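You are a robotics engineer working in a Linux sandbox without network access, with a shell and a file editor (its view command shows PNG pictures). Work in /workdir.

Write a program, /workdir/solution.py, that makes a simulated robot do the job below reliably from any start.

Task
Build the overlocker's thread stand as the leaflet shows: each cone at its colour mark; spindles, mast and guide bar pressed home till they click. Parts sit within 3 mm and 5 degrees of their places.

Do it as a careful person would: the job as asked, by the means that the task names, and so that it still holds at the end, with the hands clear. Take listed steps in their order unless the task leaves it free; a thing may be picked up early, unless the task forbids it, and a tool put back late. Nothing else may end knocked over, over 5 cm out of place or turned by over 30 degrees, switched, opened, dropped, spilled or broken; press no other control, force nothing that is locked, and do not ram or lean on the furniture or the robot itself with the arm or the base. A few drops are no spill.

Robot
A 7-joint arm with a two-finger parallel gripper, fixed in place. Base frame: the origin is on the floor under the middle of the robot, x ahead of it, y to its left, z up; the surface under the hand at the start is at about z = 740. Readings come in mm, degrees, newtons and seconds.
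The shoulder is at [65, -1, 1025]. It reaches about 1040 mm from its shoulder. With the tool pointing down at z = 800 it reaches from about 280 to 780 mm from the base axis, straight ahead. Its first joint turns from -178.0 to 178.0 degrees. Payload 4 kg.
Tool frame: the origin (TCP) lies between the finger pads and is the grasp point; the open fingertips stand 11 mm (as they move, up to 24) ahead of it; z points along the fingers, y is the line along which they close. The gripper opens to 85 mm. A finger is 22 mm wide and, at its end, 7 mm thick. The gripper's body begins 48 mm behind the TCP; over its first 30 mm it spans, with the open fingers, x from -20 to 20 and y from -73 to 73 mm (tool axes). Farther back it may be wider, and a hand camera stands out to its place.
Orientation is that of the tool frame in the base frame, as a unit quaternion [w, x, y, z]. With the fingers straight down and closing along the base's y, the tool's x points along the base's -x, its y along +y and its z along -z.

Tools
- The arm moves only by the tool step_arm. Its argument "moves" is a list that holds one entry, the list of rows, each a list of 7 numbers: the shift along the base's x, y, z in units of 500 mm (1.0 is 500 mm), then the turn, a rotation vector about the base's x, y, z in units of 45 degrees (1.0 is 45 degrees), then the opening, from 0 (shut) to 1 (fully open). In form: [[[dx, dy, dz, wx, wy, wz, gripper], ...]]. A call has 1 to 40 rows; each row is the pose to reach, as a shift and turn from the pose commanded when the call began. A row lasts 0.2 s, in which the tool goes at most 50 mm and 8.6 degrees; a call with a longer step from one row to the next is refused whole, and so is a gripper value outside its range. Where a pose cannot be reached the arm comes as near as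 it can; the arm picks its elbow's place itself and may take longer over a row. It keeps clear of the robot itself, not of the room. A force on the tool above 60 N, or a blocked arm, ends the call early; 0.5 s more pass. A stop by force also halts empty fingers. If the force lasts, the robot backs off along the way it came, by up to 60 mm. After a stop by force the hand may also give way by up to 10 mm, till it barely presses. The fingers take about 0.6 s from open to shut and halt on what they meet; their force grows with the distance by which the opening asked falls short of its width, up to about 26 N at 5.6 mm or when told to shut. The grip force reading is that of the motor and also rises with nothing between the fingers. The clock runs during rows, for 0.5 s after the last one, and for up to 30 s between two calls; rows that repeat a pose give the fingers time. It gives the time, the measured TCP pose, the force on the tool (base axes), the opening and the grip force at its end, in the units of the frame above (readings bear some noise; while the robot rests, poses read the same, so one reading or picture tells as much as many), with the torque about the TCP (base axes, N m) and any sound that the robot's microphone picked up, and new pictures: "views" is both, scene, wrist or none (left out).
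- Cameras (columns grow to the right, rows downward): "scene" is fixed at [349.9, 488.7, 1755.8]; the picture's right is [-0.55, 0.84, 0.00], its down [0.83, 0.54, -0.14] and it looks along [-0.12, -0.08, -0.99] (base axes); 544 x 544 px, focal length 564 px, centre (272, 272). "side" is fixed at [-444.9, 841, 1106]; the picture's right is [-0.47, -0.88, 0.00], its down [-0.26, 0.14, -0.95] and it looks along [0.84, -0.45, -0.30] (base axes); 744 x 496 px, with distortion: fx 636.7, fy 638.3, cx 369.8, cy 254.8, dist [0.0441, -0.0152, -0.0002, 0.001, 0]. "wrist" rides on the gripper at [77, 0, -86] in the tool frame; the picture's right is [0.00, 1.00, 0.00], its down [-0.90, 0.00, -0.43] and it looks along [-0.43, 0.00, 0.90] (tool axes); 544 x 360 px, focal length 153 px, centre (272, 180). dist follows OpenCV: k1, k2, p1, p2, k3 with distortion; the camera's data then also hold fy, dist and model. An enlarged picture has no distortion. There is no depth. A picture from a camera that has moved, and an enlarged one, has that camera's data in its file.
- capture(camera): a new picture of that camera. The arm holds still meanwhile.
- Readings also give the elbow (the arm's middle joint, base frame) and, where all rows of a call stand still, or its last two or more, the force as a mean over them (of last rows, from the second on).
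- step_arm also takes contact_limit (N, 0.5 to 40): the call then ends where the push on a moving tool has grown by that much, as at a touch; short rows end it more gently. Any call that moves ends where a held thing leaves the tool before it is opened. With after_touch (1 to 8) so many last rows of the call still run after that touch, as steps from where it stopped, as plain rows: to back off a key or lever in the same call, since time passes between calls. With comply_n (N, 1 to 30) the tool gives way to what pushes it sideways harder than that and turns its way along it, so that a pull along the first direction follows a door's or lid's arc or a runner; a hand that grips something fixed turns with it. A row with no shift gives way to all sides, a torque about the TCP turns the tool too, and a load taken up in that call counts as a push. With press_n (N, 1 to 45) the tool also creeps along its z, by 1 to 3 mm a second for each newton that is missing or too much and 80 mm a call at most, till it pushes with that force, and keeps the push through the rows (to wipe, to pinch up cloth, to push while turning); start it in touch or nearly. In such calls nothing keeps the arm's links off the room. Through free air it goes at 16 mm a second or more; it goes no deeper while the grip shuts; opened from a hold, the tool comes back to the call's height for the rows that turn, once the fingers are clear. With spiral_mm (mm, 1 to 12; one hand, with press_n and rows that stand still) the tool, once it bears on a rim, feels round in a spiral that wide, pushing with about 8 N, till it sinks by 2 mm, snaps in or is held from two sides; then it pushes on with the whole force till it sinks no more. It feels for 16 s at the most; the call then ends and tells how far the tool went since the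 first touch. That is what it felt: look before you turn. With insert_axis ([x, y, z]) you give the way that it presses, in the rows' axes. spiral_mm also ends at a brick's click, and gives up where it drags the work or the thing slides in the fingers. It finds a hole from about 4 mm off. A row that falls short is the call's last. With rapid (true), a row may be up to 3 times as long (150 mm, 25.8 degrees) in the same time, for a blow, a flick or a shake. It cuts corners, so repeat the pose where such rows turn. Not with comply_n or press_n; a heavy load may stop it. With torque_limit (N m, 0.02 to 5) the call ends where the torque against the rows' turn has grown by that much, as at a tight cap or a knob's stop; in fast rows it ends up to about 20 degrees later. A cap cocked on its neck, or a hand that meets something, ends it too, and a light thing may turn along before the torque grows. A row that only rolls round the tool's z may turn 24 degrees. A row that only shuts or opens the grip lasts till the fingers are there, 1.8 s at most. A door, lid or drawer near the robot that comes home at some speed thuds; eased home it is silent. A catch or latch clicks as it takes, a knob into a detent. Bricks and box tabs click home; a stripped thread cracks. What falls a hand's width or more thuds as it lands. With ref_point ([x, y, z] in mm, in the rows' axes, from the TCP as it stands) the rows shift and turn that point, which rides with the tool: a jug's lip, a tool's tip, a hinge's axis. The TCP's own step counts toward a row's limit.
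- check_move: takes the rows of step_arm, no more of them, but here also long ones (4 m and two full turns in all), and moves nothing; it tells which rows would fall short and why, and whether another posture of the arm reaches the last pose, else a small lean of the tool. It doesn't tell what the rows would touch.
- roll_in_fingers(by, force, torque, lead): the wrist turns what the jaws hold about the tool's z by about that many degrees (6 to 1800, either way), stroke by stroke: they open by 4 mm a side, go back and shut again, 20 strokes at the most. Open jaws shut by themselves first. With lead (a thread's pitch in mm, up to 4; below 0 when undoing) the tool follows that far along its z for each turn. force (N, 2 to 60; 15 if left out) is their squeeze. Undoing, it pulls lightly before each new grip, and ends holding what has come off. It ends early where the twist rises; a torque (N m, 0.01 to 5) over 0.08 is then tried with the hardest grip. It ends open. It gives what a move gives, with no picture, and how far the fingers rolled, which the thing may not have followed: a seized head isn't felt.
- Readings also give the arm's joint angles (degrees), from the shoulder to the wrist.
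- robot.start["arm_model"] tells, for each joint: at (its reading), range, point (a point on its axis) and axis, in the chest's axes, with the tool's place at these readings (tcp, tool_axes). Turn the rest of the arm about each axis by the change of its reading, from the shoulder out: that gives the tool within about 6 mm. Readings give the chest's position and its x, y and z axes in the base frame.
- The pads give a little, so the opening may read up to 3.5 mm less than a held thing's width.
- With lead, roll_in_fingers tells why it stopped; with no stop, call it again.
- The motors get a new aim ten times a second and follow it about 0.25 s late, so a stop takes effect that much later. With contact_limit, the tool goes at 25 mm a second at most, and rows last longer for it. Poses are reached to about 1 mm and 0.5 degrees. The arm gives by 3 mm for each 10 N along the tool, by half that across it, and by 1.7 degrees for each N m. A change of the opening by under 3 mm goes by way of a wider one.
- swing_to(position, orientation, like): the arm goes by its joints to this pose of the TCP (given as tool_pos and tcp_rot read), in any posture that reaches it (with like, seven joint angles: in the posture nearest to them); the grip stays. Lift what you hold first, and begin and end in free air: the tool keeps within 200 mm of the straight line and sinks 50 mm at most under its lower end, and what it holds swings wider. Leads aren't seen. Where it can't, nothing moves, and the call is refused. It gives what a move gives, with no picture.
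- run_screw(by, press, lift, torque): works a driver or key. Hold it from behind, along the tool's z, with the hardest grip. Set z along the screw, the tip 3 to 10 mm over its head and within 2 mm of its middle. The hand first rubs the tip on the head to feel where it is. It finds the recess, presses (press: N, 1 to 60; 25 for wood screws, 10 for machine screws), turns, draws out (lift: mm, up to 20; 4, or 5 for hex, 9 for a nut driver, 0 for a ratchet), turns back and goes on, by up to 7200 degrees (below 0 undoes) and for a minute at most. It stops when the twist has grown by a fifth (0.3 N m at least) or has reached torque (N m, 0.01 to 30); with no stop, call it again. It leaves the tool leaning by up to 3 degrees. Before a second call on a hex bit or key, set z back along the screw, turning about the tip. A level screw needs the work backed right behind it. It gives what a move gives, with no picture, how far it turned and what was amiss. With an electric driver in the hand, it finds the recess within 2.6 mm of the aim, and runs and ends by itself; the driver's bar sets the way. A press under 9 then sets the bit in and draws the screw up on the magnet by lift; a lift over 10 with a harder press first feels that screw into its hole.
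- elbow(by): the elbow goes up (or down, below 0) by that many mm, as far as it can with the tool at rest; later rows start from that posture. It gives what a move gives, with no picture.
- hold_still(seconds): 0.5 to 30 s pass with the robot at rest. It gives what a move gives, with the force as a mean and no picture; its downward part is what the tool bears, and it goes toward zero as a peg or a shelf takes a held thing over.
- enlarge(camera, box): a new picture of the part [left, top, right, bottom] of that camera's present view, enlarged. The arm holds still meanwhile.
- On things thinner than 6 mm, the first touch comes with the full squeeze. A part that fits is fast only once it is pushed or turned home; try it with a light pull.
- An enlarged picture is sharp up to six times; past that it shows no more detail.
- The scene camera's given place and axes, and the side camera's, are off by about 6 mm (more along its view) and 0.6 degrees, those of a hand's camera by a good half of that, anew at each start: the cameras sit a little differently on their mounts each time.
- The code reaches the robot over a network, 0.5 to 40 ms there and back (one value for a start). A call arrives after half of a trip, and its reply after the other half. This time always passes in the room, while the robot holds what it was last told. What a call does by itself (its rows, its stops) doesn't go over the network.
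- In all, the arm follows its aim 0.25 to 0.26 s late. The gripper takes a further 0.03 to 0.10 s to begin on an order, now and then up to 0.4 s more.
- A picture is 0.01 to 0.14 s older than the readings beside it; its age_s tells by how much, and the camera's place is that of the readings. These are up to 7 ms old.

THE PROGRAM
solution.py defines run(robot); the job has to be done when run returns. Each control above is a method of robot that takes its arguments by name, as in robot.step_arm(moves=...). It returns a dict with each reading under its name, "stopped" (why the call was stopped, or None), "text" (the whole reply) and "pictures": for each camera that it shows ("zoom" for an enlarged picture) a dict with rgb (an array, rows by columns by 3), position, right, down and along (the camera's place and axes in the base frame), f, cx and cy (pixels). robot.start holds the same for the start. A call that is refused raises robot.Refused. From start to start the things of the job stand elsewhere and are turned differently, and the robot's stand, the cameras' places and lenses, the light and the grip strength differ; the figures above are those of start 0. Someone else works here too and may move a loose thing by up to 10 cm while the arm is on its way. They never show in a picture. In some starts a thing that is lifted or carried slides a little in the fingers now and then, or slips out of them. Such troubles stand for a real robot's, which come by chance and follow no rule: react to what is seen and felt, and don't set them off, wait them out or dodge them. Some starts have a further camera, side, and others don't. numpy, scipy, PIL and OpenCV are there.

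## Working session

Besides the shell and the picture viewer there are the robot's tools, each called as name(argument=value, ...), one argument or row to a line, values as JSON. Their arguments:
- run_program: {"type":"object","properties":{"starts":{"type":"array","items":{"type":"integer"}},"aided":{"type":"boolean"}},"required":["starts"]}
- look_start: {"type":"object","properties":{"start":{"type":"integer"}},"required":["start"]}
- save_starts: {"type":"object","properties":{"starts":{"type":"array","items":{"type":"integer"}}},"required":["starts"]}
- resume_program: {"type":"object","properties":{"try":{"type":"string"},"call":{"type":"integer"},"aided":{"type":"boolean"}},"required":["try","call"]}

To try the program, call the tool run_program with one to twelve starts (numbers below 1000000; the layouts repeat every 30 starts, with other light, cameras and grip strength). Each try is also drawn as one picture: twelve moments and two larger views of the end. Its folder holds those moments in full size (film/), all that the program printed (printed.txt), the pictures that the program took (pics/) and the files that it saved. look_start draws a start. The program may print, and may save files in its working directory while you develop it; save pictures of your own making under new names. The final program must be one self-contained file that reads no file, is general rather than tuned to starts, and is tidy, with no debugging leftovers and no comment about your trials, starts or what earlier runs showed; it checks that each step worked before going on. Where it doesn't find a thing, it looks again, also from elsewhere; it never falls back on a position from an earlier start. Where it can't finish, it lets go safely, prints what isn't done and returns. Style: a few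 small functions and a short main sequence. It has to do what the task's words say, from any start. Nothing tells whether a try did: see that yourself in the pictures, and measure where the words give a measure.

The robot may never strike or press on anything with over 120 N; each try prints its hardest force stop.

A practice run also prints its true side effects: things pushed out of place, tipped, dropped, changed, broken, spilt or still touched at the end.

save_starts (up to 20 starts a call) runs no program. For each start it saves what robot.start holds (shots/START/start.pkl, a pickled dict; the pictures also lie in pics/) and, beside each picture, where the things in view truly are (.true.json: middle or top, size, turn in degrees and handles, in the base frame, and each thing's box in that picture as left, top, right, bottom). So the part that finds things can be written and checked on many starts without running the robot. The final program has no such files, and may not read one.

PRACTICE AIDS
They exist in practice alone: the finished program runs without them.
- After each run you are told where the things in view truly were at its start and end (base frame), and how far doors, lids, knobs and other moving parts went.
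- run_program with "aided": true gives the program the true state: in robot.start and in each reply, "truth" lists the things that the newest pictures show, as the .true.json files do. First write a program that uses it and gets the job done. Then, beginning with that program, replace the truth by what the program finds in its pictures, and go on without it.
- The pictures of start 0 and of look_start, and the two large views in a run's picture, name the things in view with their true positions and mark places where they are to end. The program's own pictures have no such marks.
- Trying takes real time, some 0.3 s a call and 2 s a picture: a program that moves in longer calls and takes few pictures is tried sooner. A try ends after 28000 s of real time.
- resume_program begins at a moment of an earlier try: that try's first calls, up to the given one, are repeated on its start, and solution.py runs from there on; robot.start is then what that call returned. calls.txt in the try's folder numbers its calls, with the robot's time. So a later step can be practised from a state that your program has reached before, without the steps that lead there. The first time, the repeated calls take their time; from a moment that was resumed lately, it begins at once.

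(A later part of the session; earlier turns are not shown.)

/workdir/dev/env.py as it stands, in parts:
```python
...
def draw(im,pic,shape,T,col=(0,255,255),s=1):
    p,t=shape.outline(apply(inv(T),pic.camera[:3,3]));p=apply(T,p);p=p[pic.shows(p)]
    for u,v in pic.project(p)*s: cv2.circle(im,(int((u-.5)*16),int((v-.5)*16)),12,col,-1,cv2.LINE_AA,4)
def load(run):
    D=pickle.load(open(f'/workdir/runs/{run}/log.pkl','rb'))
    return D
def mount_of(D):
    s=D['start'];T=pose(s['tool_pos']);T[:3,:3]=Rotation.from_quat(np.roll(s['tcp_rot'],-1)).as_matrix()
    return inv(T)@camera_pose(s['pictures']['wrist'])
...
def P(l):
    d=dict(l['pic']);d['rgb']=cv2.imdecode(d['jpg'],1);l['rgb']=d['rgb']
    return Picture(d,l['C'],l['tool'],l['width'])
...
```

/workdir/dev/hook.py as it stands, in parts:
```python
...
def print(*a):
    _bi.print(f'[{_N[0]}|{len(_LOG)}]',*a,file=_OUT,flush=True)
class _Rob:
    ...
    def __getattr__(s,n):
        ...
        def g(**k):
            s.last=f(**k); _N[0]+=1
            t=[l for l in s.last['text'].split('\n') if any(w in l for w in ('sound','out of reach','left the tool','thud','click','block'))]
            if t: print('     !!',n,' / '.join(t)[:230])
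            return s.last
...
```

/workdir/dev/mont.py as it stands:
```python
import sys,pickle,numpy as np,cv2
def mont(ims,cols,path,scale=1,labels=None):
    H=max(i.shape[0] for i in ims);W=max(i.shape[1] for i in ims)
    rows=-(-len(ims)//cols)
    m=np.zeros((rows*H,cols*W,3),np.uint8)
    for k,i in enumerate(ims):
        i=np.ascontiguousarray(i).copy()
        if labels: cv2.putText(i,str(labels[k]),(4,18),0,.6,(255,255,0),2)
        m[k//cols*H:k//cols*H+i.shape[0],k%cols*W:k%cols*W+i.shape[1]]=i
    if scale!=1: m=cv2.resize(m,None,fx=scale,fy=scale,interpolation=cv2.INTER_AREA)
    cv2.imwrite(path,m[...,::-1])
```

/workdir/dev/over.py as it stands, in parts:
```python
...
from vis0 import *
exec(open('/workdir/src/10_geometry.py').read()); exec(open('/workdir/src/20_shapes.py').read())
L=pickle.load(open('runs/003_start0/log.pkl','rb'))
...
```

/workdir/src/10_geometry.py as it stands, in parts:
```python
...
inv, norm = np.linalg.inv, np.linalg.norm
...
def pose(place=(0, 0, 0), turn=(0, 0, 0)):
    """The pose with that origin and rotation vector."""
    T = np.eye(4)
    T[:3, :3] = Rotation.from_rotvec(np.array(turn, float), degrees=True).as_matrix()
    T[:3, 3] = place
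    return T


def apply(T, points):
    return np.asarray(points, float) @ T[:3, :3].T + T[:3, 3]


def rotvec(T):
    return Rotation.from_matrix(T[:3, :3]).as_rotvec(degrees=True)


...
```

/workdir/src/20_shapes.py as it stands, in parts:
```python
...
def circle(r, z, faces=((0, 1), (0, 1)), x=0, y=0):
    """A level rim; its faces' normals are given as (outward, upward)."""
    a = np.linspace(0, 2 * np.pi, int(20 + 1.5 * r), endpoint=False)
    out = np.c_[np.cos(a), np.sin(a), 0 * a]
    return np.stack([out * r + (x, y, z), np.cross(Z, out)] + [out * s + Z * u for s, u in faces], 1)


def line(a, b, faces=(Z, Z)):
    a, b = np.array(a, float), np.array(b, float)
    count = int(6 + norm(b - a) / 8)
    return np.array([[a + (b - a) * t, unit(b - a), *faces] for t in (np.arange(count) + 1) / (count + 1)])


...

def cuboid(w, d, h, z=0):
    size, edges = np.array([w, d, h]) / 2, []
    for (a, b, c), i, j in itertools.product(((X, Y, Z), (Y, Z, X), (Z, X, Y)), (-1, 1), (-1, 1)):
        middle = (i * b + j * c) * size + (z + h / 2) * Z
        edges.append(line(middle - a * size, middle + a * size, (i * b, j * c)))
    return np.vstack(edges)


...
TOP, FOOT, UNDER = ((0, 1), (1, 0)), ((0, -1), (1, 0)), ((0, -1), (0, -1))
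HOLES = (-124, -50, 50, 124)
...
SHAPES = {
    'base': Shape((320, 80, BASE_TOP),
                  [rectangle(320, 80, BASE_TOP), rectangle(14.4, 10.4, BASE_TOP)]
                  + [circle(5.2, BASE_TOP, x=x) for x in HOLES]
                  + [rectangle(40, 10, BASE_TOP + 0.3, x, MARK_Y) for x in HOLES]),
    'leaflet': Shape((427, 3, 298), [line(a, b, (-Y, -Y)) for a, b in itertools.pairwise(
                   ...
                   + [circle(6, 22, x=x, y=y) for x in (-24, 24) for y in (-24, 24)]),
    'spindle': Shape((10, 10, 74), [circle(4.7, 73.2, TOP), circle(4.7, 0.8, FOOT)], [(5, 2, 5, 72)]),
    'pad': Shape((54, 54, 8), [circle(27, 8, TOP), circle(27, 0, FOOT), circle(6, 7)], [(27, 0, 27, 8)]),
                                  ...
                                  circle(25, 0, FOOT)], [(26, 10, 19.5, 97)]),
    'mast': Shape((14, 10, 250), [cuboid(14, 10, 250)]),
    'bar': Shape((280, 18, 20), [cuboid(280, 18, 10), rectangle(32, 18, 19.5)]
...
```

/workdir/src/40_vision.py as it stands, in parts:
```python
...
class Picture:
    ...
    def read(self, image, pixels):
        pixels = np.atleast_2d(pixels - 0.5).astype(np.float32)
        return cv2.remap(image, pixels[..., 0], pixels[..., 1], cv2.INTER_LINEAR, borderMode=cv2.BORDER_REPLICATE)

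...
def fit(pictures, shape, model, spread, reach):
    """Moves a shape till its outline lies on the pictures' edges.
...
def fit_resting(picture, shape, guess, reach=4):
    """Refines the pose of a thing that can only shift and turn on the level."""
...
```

resume_program(
  try="006_start0",
  call=41,
  aided=true,
)

```text
start 0: the program ran to its end; ended at 105 s after 18 calls; force stops 0; side effects: none; picture: runs/008_start0/film.png
truly, at the start (base frame, mm): thread stand base middle [389.0, 537.0, 752.0], turned -45.0 degrees; felt pad middle [70.0, 614.0, 744.0], turned -149.0 degrees; cone adapter middle [245.0, 535.0, 757.0], turned 80.0 degrees; yellow thread cone middle [549.0, 294.0, 794.0], turned 109.0 degrees; felt pad middle [117.0, 535.0, 744.0], turned -119.0 degrees; cone adapter middle [412.0, 397.0, 757.0], turned 10.0 degrees; red thread cone middle [220.0, 795.0, 794.0], turned 41.0 degrees; felt pad middle [151.0, 738.0, 744.0], turned 45.0 degrees; cone adapter middle [303.0, 496.0, 757.0], turned -127.0 degrees; black thread cone middle [213.0, 693.0, 794.0], turned -118.0 degrees; felt pad middle [180.0, 610.0, 744.0], turned 147.0 degrees; cone adapter middle [425.0, 174.0, 757.0], turned -129.0 degrees; white thread cone middle [604.0, 379.0, 794.0], turned -144.0 degrees; spindle middle [415.0, 258.0, 781.0], turned 135.0 degrees; spindle middle [449.0, 292.0, 781.0], turned 135.0 degrees; spindle middle [449.0, 224.0, 781.0], turned 135.0 degrees
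truly, at the end (base frame, mm): thread stand base middle [389.0, 537.0, 752.0], turned -45.0 degrees; felt pad middle [70.0, 614.0, 744.0], turned -149.0 degrees; cone adapter middle [245.0, 535.0, 757.0], turned 80.0 degrees; yellow thread cone middle [549.0, 294.0, 794.0], turned 109.0 degrees; felt pad middle [117.0, 535.0, 744.0], turned -119.0 degrees; cone adapter middle [412.0, 397.0, 757.0], turned 10.0 degrees; red thread cone middle [220.0, 795.0, 794.0], turned 41.0 degrees; felt pad middle [151.0, 738.0, 744.0], turned 45.0 degrees; cone adapter middle [303.0, 496.0, 757.0], turned -127.0 degrees; black thread cone middle [213.0, 693.0, 794.0], turned -118.0 degrees; felt pad middle [180.0, 610.0, 744.0], turned 147.0 degrees; cone adapter middle [425.0, 174.0, 757.0], turned -129.0 degrees; white thread cone middle [604.0, 379.0, 794.0], turned -144.0 degrees; spindle middle [301.0, 625.0, 789.0], turned 152.0 degrees; spindle middle [449.0, 292.0, 781.0], turned 135.0 degrees; spindle middle [449.0, 224.0, 781.0], turned 135.0 degrees
```

```bash
cd /workdir && cat runs/008_start0/out.txt | cut -c1-400
```

```text
[0|0] clock: 77.3
tool_pos: [302.2, 625.1, 825.4]
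tcp_rot: [-0.024, 0.924, 0.38, 0.044]
wrist_force: [-0.7, -0.1, -0.8]
moment: [0.05, -0.1, 0.04]
grip_width: 9.9
grasp_force: 26.1
joint angles: [76.5, 57.0, 17.0, 56.8, -14.2, 62.4, -17.0]
elbow: [152.0, 344.4, 1250.7]
joints allow a turn about the tool's z of: [180.0, -220.0]
chest position: [-0.1, 0.0, 1024.7]
chest axes: [[1.0, 0.0, 0.0], [0.0, 1.0, 0.0], [0.0, 0.0, 1.0]]
heard: snap
stopped in row 8: the force on the tool changed by as much as was asked; the commanded pose now lies on the row's line, as far along as the tool got ['stopped', 'text', 'clock', 'tool_pos', 'tcp_rot', 'wrist_force', 'moment', 'grip_width', 'grasp_force', 'joint angles', 'elbow', "joints allow a turn about the tool's z of", 'chest position', 'chest axes', 'heard', 'stopped in row 8', 'truth', 'pict
[7|0] touch True [-125.1    -0.19  109.82] [-0.8 -0.1  1.1]
[8|0] 10 [-124.6     0.03  109.72] [-1.6 -4.  10.8] 0 88.7
[8|0] clock: 88.7
tool_pos: [300.8, 626.3, 850.1]
tcp_rot: [0.002, 0.925, 0.38, 0.002]
wrist_force: [-1.6, -4.0, 10.8]
mean force: [-1.64, -3.07, 9.05]
moment: [-0.15, 0.06, 0.01]
grip_width: 0.1
grasp_force: 15.8
joint angles: [74.1, 60.6, 15.8, 43.4, -13.8, 77.4, -18.4]
elbow: [165.0, 352.3, 1231.2]
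joints allow a turn about the tool's z of: [170.0, -210.0]
chest position: [-0.2, -0.3, 1024.7]
chest axes: [[1.0, 0.0, 0.0001], [0.0, 1.0, 0.0003], [-0.0001, -0.0003, 1.0]] ['stopped', 'text', 'clock', 'tool_pos', 'tcp_rot', 'wrist_force', 'mean force', 'moment', 'grip_width', 'grasp_force', 'joint angles', 'elbow', "joints allow a turn about the tool's z of", 'chest position', 'chest axes', 'truth', 'pictures']
[9|0] 20 [-124.75    0.59  109.62] [-3.8 -5.2 20.3] 0 90.9
[10|0] 30 [-124.96    0.94  109.62] [-4.1 -8.9 29.3] 0 93.0
[11|0] 35 [-125.11    1.51  109.62] [ -4.2 -10.2  34.3] 0 95.2
[12|0] 40 [-125.11    1.79  109.52] [ -5.1 -11.1  40.2] 0 97.3
[13|0] 45 [-125.18    2.14  109.52] [ -6.5 -12.9  45.5] 0 99.5
[14|0] 45 [-125.18    2.14  109.52] [ -6.  -13.   44.7] 0 101.6
[16|0] touch True [-124.82    1.09  109.82] [-0.1  0.5  0. ]
[18|1] {'name': 'spindle', 'centre': [301.0, 625.0, 789.0], 'size': [10.0, 10.0, 74.0], 'yaw': 152.0, 'tilt': 0, 'foot_top_z': [752.0, 826.0]}
```

```bash
cd /workdir/dev && sed -i "s/('sound',/('heard',/" hook.py && cat > v2.py <<'E'
from env import *
D=load('006_start0');L=D['log']
ims=[]
for i in (39,51,57):
    l=L[i];p=P(l);sh=SHAPES[l['held']];res=[]
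    t=time.time()
    for dx,dz,pi,ro in itertools.product((-8,0,8),(0,8,16,24),(-15,0,15),(0,) if i!=51 else (-20,0,20)):
        H=pose((dx,0,dz+10),(ro,pi,0))@pose((0,0,-10))@l['hold']
        x,q,s=fit([p],sh,lambda x,p:(p.camera,l['tool']@pose(x[:3],x[3:])@H),(6,2,6,5,10,3),5)
        res.append((q,pose(x[:3],x[3:])@H))
    res.sort(key=lambda r:-r[0])
    for q,H in res[:3]:
        W0=l['tool']@l['hold'];W=l['tool']@H
        print(i,round(q,2),'foot shift',(inv(W0)@W)[:3,3],'rot',rotvec(inv(W0)@W),'top',apply(inv(W0)@W,sh.size[2]*Z))
    print(time.time()-t)
    im=l['rgb'].copy();draw(im,p,sh,l['tool']@res[0][1]);ims.append(im)
mont(ims,3,'/tmp/a.png')
E
python3 v2.py
```

```text
39 0.91 foot shift [-0.68 -3.54  2.16] rot [-1.02 -0.14 -0.13] top [-0.76 -2.93 36.15]
39 0.91 foot shift [-0.67 -3.54  2.14] rot [-1.01 -0.14 -0.2 ] top [-0.76 -2.94 36.13]
39 0.9 foot shift [-0.66 -3.54  2.16] rot [-1.03 -0.16 -0.05] top [-0.76 -2.93 36.15]
1.2818076610565186
51 0.86 foot shift [-39.75  -3.99 -16.78] rot [-1.93 25.79  8.95] top [ 6.76  3.24 80.42]
51 0.85 foot shift [-39.67  -4.06 -16.25] rot [-1.71 25.78 10.24] top [ 6.76  3.29 80.98]
51 0.76 foot shift [-39.18  -4.1  -14.38] rot [-1.63 25.42 10.89] top [ 6.61  3.32 83.15]
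3.4385898113250732
57 0.86 foot shift [0.6  1.03 1.88] rot [ 0.04 -1.01  0.01] top [ -1.31   0.96 109.86]
57 0.84 foot shift [0.76 2.23 1.02] rot [ 0.92 -1.09 -0.25] top [ -1.3    0.51 108.99]
57 0.76 foot shift [-4.17 18.84  4.09] rot [9.27 1.56 0.76] top [ -1.12   1.46 110.64]
1.0714786052703857
```

View /tmp/a.png

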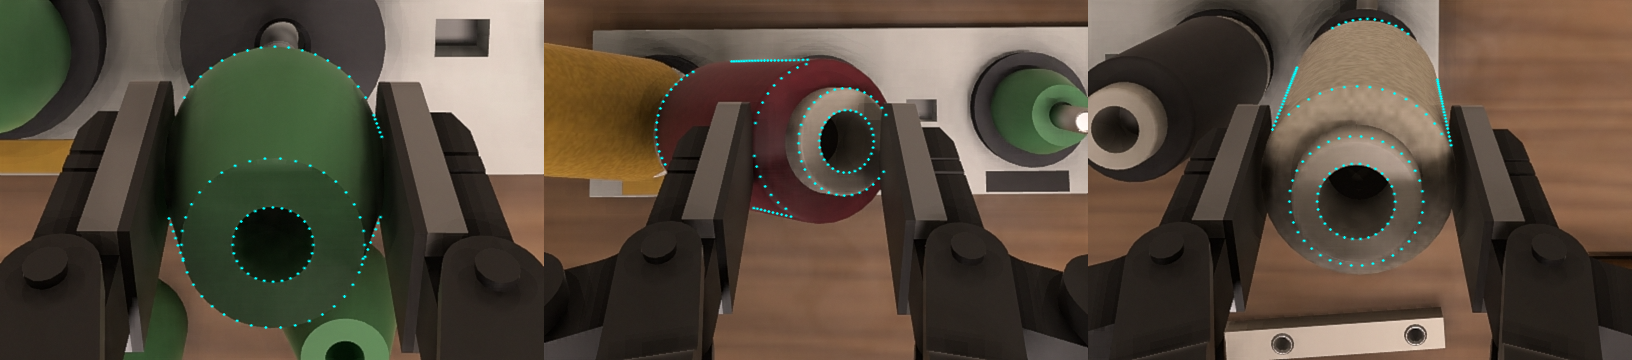

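```bash
cd /workdir/dev && cat > v3.py <<'E'
from env import *
D=load('006_start0');L=D['log']
B=L[5]['things'][0][1]
ims=[];lab=[];k=0
for i,l in enumerate(L):
    if l['tag']!='put':continue
    p=P(l);slot=(list(HOLES)*4+[0,0])[k];k+=1
    pl,q,s=fit_resting(p,SHAPES['base'],B,3)
    E=inv(B)@pl
    print(i,l['held'],slot,apply(E,(slot,0,0))-(slot,0,0),rotvec(E),round(q,2),round(s,2),'cam',apply(inv(B),p.camera[:3,3]),'tool bias',(inv(l['tool']@mount_of(D))@p.given)[:3,3],l['pic'].get('age_s'))
    im=l['rgb'].copy();draw(im,p,SHAPES['base'],B);ims.append(im);lab.append(i)
mont([ims[j] for j in (0,3,4,7,8,11)],3,'/tmp/a.png',labels=[lab[j] for j in (0,3,4,7,8,11)])
for i in (9,58):
    print([(t[0],apply(t[1],125*Z),t[1][:3,2]) for t in L[i]['things'] if t[0]=='mast'],[t for t in L[i]['truth'] if 'mast' in t['name']])
print(set(t['name'] for l in L for t in l['truth']))
E
python3 v3.py
```

```text
11 spindle -124 [-0.42 -0.85  0.  ] [0.   0.   0.03] 0.88 0.5 cam [-124.19   58.02  199.11] tool bias [-0.17 -0.5  -0.64] 0.019
14 spindle -50 [-0.31 -0.4   0.  ] [0.   0.   0.03] 0.81 0.53 cam [-49.85  48.92 203.6 ] tool bias [-0.14 -0.46 -0.36] 0.026
17 spindle 50 [-0.57  0.61  0.  ] [ 0.    0.   -0.12] 0.77 0.51 cam [ 52.03  51.31 206.2 ] tool bias [-0.49 -0.96 -0.64] 0.035
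20 spindle 124 [-0.84  1.24  0.  ] [ 0.    0.   -0.04] 0.79 0.46 cam [125.19  50.53 208.31] tool bias [-0.62 -0.77 -0.54] 0.022
23 pad -124 [-0.38 -0.39  0.  ] [0. 0. 0.] 0.59 0.54 cam [-113.15   46.72  210.21] tool bias [-0.23 -1.11 -0.41] 0.024
26 pad -50 [-0.37 -0.56  0.  ] [ 0.    0.   -0.08] 0.53 0.55 cam [-78.84  28.38 213.55] tool bias [ 0.14 -0.65 -0.41] 0.027
29 pad 50 [-0.28  0.71  0.  ] [ 0.    0.   -0.06] 0.47 0.46 cam [ 58.31  37.57 215.34] tool bias [-0.62 -0.84 -0.53] 0.032
32 pad 124 [-0.64  0.53  0.  ] [0.   0.   0.02] 0.6 0.73 cam [ 97.18  30.21 213.13] tool bias [-0.06 -0.47 -0.61] 0.032
35 adapter -124 [-0.38 -0.83  0.  ] [0.   0.   0.02] 0.56 0.48 cam [-124.43   52.73  213.81] tool bias [-0.29 -0.64 -0.39] 0.044
38 adapter -50 [-0.55 -0.39  0.  ] [0.   0.   0.02] 0.56 0.59 cam [-50.02  48.98 211.8 ] tool bias [-0.46 -0.71 -0.2 ] 0.031
41 adapter 50 [-0.72  0.19  0.  ] [ 0.    0.   -0.07] 0.48 0.51 cam [ 50.19  36.44 217.74] tool bias [-0.36 -0.5  -0.37] 0.038
44 adapter 124 [-0.71  0.84  0.  ] [0.   0.   0.01] 0.52 0.52 cam [124.04  48.59 211.91] tool bias [-0.24 -0.49 -0.15] 0.05
47 cone -124 [-0.53 -0.65  0.  ] [ 0.    0.   -0.05] 0.48 0.49 cam [-126.43   44.    293.46] tool bias [-0.26 -0.71 -0.64] 0.029
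50 cone -50 [-0.44 -0.37  0.  ] [ 0.    0.   -0.01] 0.39 0.43 cam [-49.56  19.4  295.62] tool bias [-0.04 -0.8  -0.31] 0.048
53 cone 50 [-0.76  0.42  0.  ] [ 0.    0.   -0.06] 0.5 0.54 cam [ 50.17  41.06 291.33] tool bias [-0.76 -0.83 -0.43] 0.026
56 cone 124 [-0.65  0.89  0.  ] [ 0.    0.   -0.06] 0.29 0.49 cam [122.59  42.02 290.54] tool bias [-0.34 -0.87 -0.56] 0.044
59 mast 0 [-1.26 -0.12  0.  ] [ 0.    0.   -0.09] 0.83 0.09 cam [  1.84 -54.34 331.46] tool bias [-0.33 -1.01 -0.14] 0.038
62 bar 0 [-0.18 -0.05  0.  ] [ 0.    0.   -0.12] 0.53 0.59 cam [  2.23  59.22 393.01] tool bias [-0.23 -0.7  -0.66] 0.048
[('mast', array([340.07, 292.05, 745.38]), array([ 0.69, -0.73,  0.  ]))] []
[('mast', array([340.07, 292.05, 745.38]), array([ 0.69, -0.73,  0.  ]))] []
{'cone adapter', 'felt pad', 'white thread cone', 'yellow thread cone', 'red thread cone', 'black thread cone', 'spindle', 'thread stand base'}
```

View /tmp/a.png

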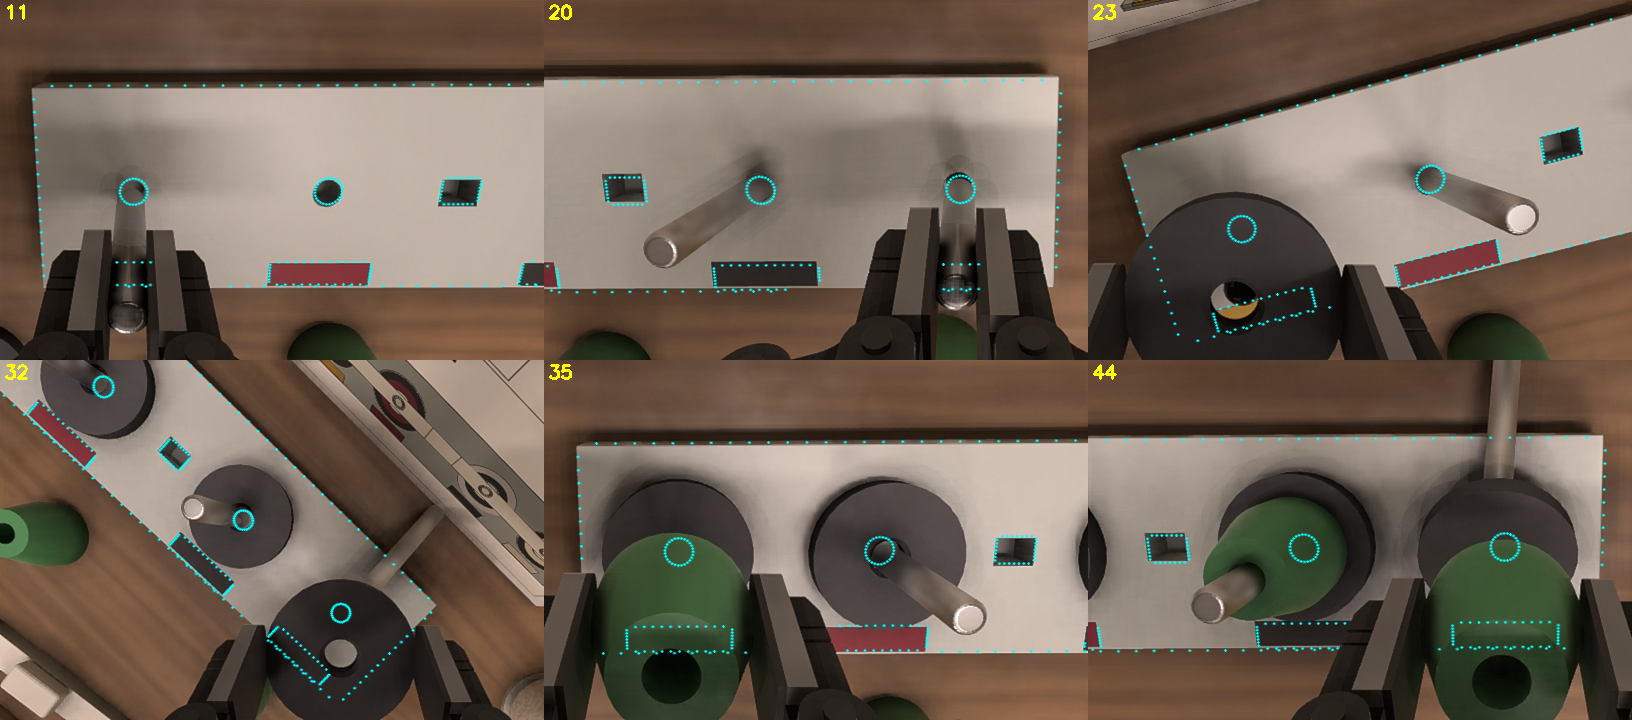

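```bash
cd /workdir/dev && cat > v4.py <<'E'
from env import *
D=load('006_start0');L=D['log']
ims=[]
for i in (12,18,21):
    l=L[i];P(l);im=l['rgb'];ims.append(cv2.resize(im[:, 212:332],None,fx=2.5,fy=2.5,interpolation=cv2.INTER_CUBIC))
l=L[35];P(l);ims.append(cv2.resize(l['rgb'][160:300,360:480],None,fx=2.5,fy=2.5,interpolation=cv2.INTER_CUBIC))
mont(ims,4,'/tmp/a.png')
ims=[]
for i in (6,7,8,58):
    l=L[i];p=P(l);im=l['rgb'].copy()
    draw(im,p,SHAPES['mast'],[t[1] for t in L[10]['things'] if t[0]=='mast'][0]);ims.append(im)
mont(ims,2,'/tmp/b.png')
E
python3 v4.py
```

```text
(no output)
```

View /tmp/a.png

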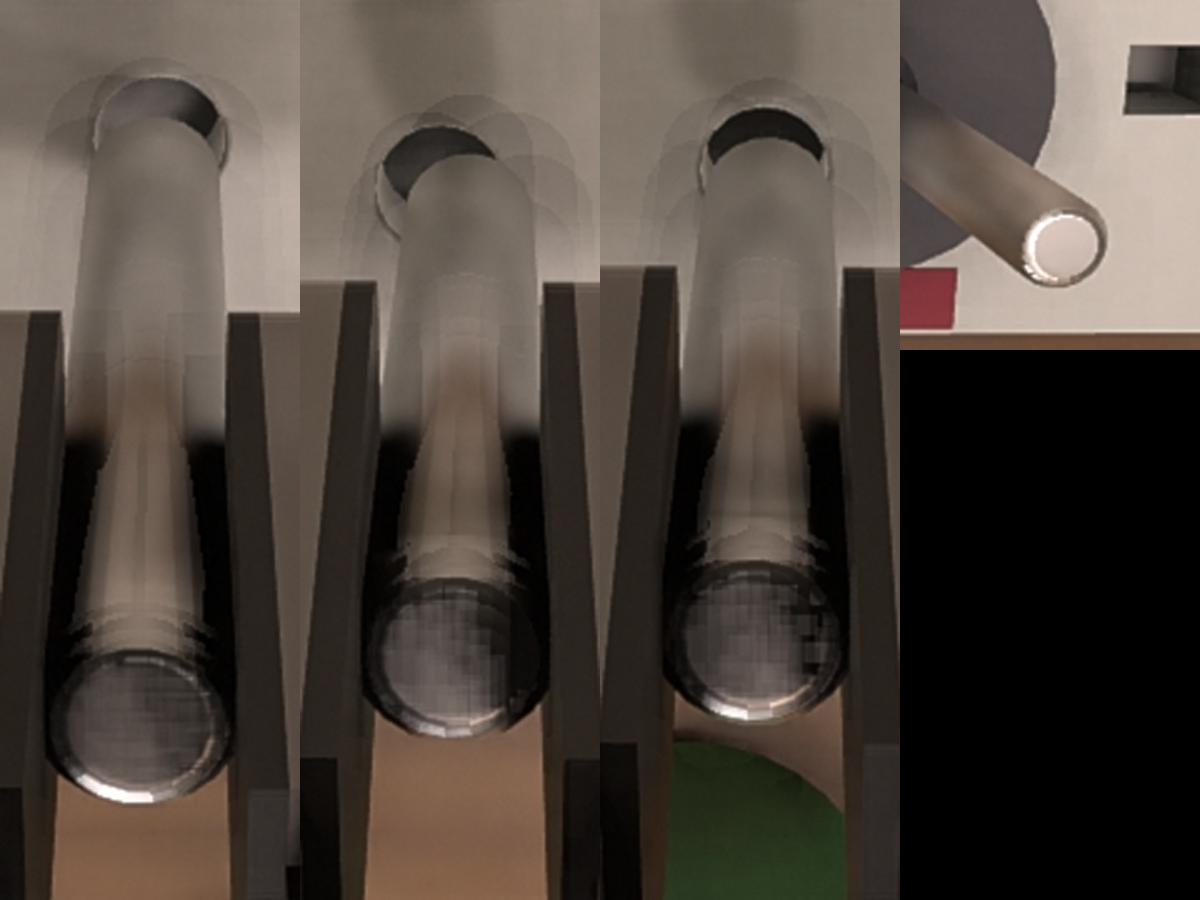

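View /tmp/b.png

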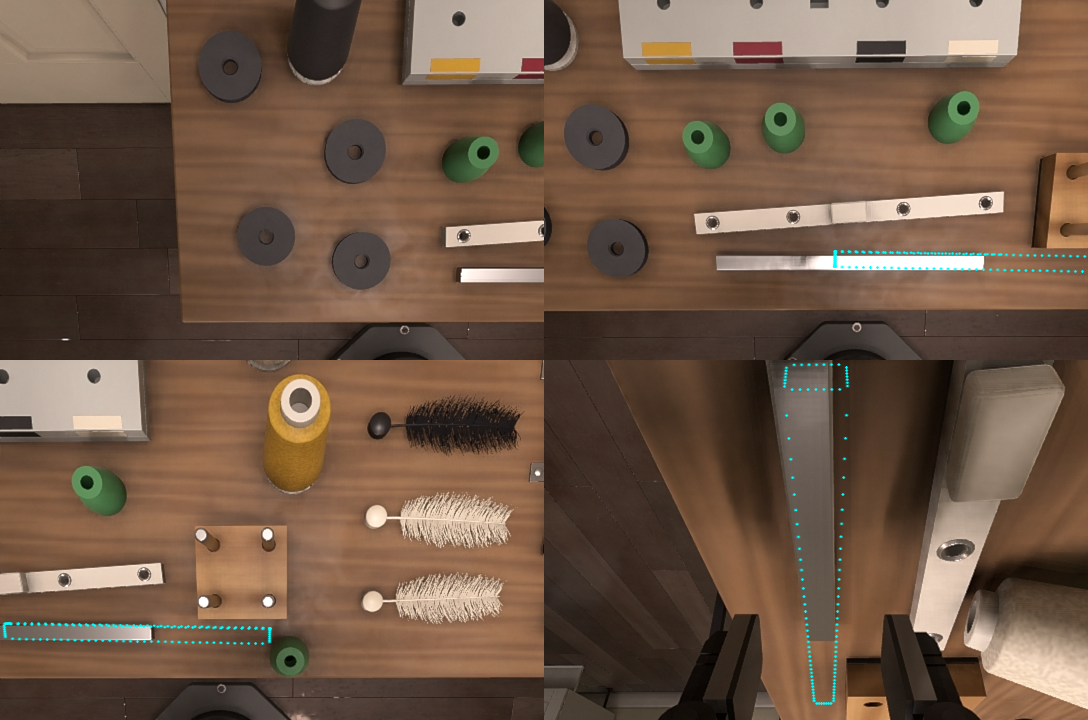

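```bash
cd /workdir && python3 - <<'E'
import re
p='src/20_shapes.py';s=open(p).read()
s=s.replace('''def line(a, b, faces=(Z, Z)):
    a, b = np.array(a, float), np.array(b, float)
    count = int(6 + norm(b - a) / 8)
''','''def line(a, b, faces=(Z, Z), spacing=8):
    a, b = np.array(a, float), np.array(b, float)
    count = int(6 + norm(b - a) / spacing)
''')
s=s.replace('''def cuboid(w, d, h, z=0):
    size, edges = np.array([w, d, h]) / 2, []
    for (a, b, c), i, j in itertools.product(((X, Y, Z), (Y, Z, X), (Z, X, Y)), (-1, 1), (-1, 1)):
        middle = (i * b + j * c) * size + (z + h / 2) * Z
        edges.append(line(middle - a * size, middle + a * size, (i * b, j * c)))
''','''def cuboid(w, d, h, spacing=8):
    size, edges = np.array([w, d, h]) / 2, []
    for (a, b, c), i, j in itertools.product(((X, Y, Z), (Y, Z, X), (Z, X, Y)), (-1, 1), (-1, 1)):
        middle = (i * b + j * c) * size + h / 2 * Z
        edges.append(line(middle - a * size, middle + a * size, (i * b, j * c), spacing))
''')
s=s.replace("[cuboid(14, 10, 250)]","[cuboid(14, 10, 250, spacing=40)]")
s=s.replace("[circle(4.7, 73.2, TOP), circle(4.7, 0.8, FOOT)], [(5, 2, 5, 72)]","[circle(4.4, 73.7, TOP), circle(4.4, 0.3, FOOT)], [(5, 3, 5, 71)]")
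open(p,'w').write(s)
E
cd dev && cat > v5.py <<'E'
from env import *
import pickle
# mast candidates in all survey pictures
for run in ['006_start0']+[f'005_start{k}' for k in (2,6,11,13,17)]:
    D=load(run);L=D['log']
    print(run,[l['tag'] for l in L][:14], list(L[0].keys()))
E
python3 v5.py; ls; sed -n 1,60p $(ls -t *.py | grep -v -E '^(v[0-9]|e1|res|hook|env)' | head -1)
```

```text
006_start0 ['set_up', 'set_up', 'set_up', 'set_up', 'set_up', 'scan', 'scan', 'scan', 'scan', 'scan', 'pick', 'put', 'measure_hold', 'pick'] ['tag', 'call', 'pic', 'tool', 'width', 'truth', 'C', 'hold', 'held', 'room', 'white', 'marks', 'things']
005_start2 ['cal', 'cal', 'cal', 'cal', 'leaf', 'survey', 'survey', 'survey', 'survey', 'survey'] ['tag', 'pic', 'tool', 'width', 'truth']
005_start6 ['cal', 'cal', 'cal', 'cal', 'leaf', 'survey', 'survey', 'survey', 'survey', 'survey'] ['tag', 'pic', 'tool', 'width', 'truth']
005_start11 ['cal', 'cal', 'cal', 'cal', 'leaf', 'survey', 'survey', 'survey', 'survey', 'survey'] ['tag', 'pic', 'tool', 'width', 'truth']
005_start13 ['cal', 'cal', 'cal', 'cal', 'leaf', 'survey', 'survey', 'survey', 'survey', 'survey'] ['tag', 'pic', 'tool', 'width', 'truth']
005_start17 ['cal', 'cal', 'cal', 'cal', 'leaf', 'survey', 'survey', 'survey', 'survey', 'survey'] ['tag', 'pic', 'tool', 'width', 'truth']
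cal0.py
e1.py
env.py
hook.py
lib0.py
mont.py
over.py
res.py
t1.py
t2.py
t3.py
v1.py
v2.py
v3.py
v4.py
v5.py
vis0.py
import pickle
LOG=[]
_look=Arm.look
def look(self,points,tag=''):
    r=self.robot
    class W:
        def enlarge(s,**k):
            s.reply=r.enlarge(**k); return s.reply
    self.robot=w=W()
    p=_look(self,points); self.robot=r
    LOG.append(dict(tag=tag,pic=w.reply['pictures']['zoom'],tool=self.tool,width=self.width,truth=w.reply.get('truth')))
    return p
Arm.look=look
def view_pose(arm,point,distance,heading,tilt):
    T=hand_pose((0,0,0),heading,tilt)
    ray=T[:3,:3]@unit(np.array([-0.18,0,1]))
    T[:3,3]=point-ray*distance-T[:3,:3]@arm.mount[:3,3]
    return T
def run(robot):
    arm=Arm(robot)
    b=[t for t in robot.start['truth'] if 'base' in t['name']][0]
    B=pose([*b['centre'][:2],740],b['yaw']*Z); out=b['yaw']+90
    arm.swing(hand_pose(apply(B,(0,-220,280)),out,15))
    def ring(p,r): return apply(B,np.array(p)+np.array([(r,0,0),(-r,0,0),(0,r,0),(0,-r,0)]))
    for h,t,d,y in [(0,15,300,0),(60,25,230,0),(-60,25,230,0),(0,35,200,0)]:
        T=view_pose(arm,apply(B,(0,y,24)),d,out+h,t)
        print(arm.reaches(T),arm.follow([T]),np.round(T[:3,3]-arm.tool[:3,3],1),arm.reply['joint angles'])
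        arm.look(apply(B,SHAPES['base'].corners()),'cal')
    T=view_pose(arm,apply(B,(0,100,120)),400,out,45)
    print(arm.reaches(T),arm.follow([T]),np.round(T[:3,3]-arm.tool[:3,3],1),arm.reply['joint angles'])
    arm.look(apply(B,[(-250,40,0),(250,40,0),(-250,170,300),(250,170,300)]),'leaf')
    for p in [(-270,-150,0),(-270,40,0),(0,-160,0),(270,-150,0),(270,40,0)]:
        P=apply(B,p)
        for t in (15,20,25,30,35,40):
            T=view_pose(arm,P,360,arm.outward(P) if 0 else out,t)
            if arm.reaches(T): break
        print(p,t,arm.follow([T]),np.round(T[:3,3]-arm.tool[:3,3],1),arm.reply['joint angles'])
        arm.look(ring(p,160),'survey')
    pickle.dump(dict(log=LOG,start=robot.start),open('log.pkl','wb'))
```

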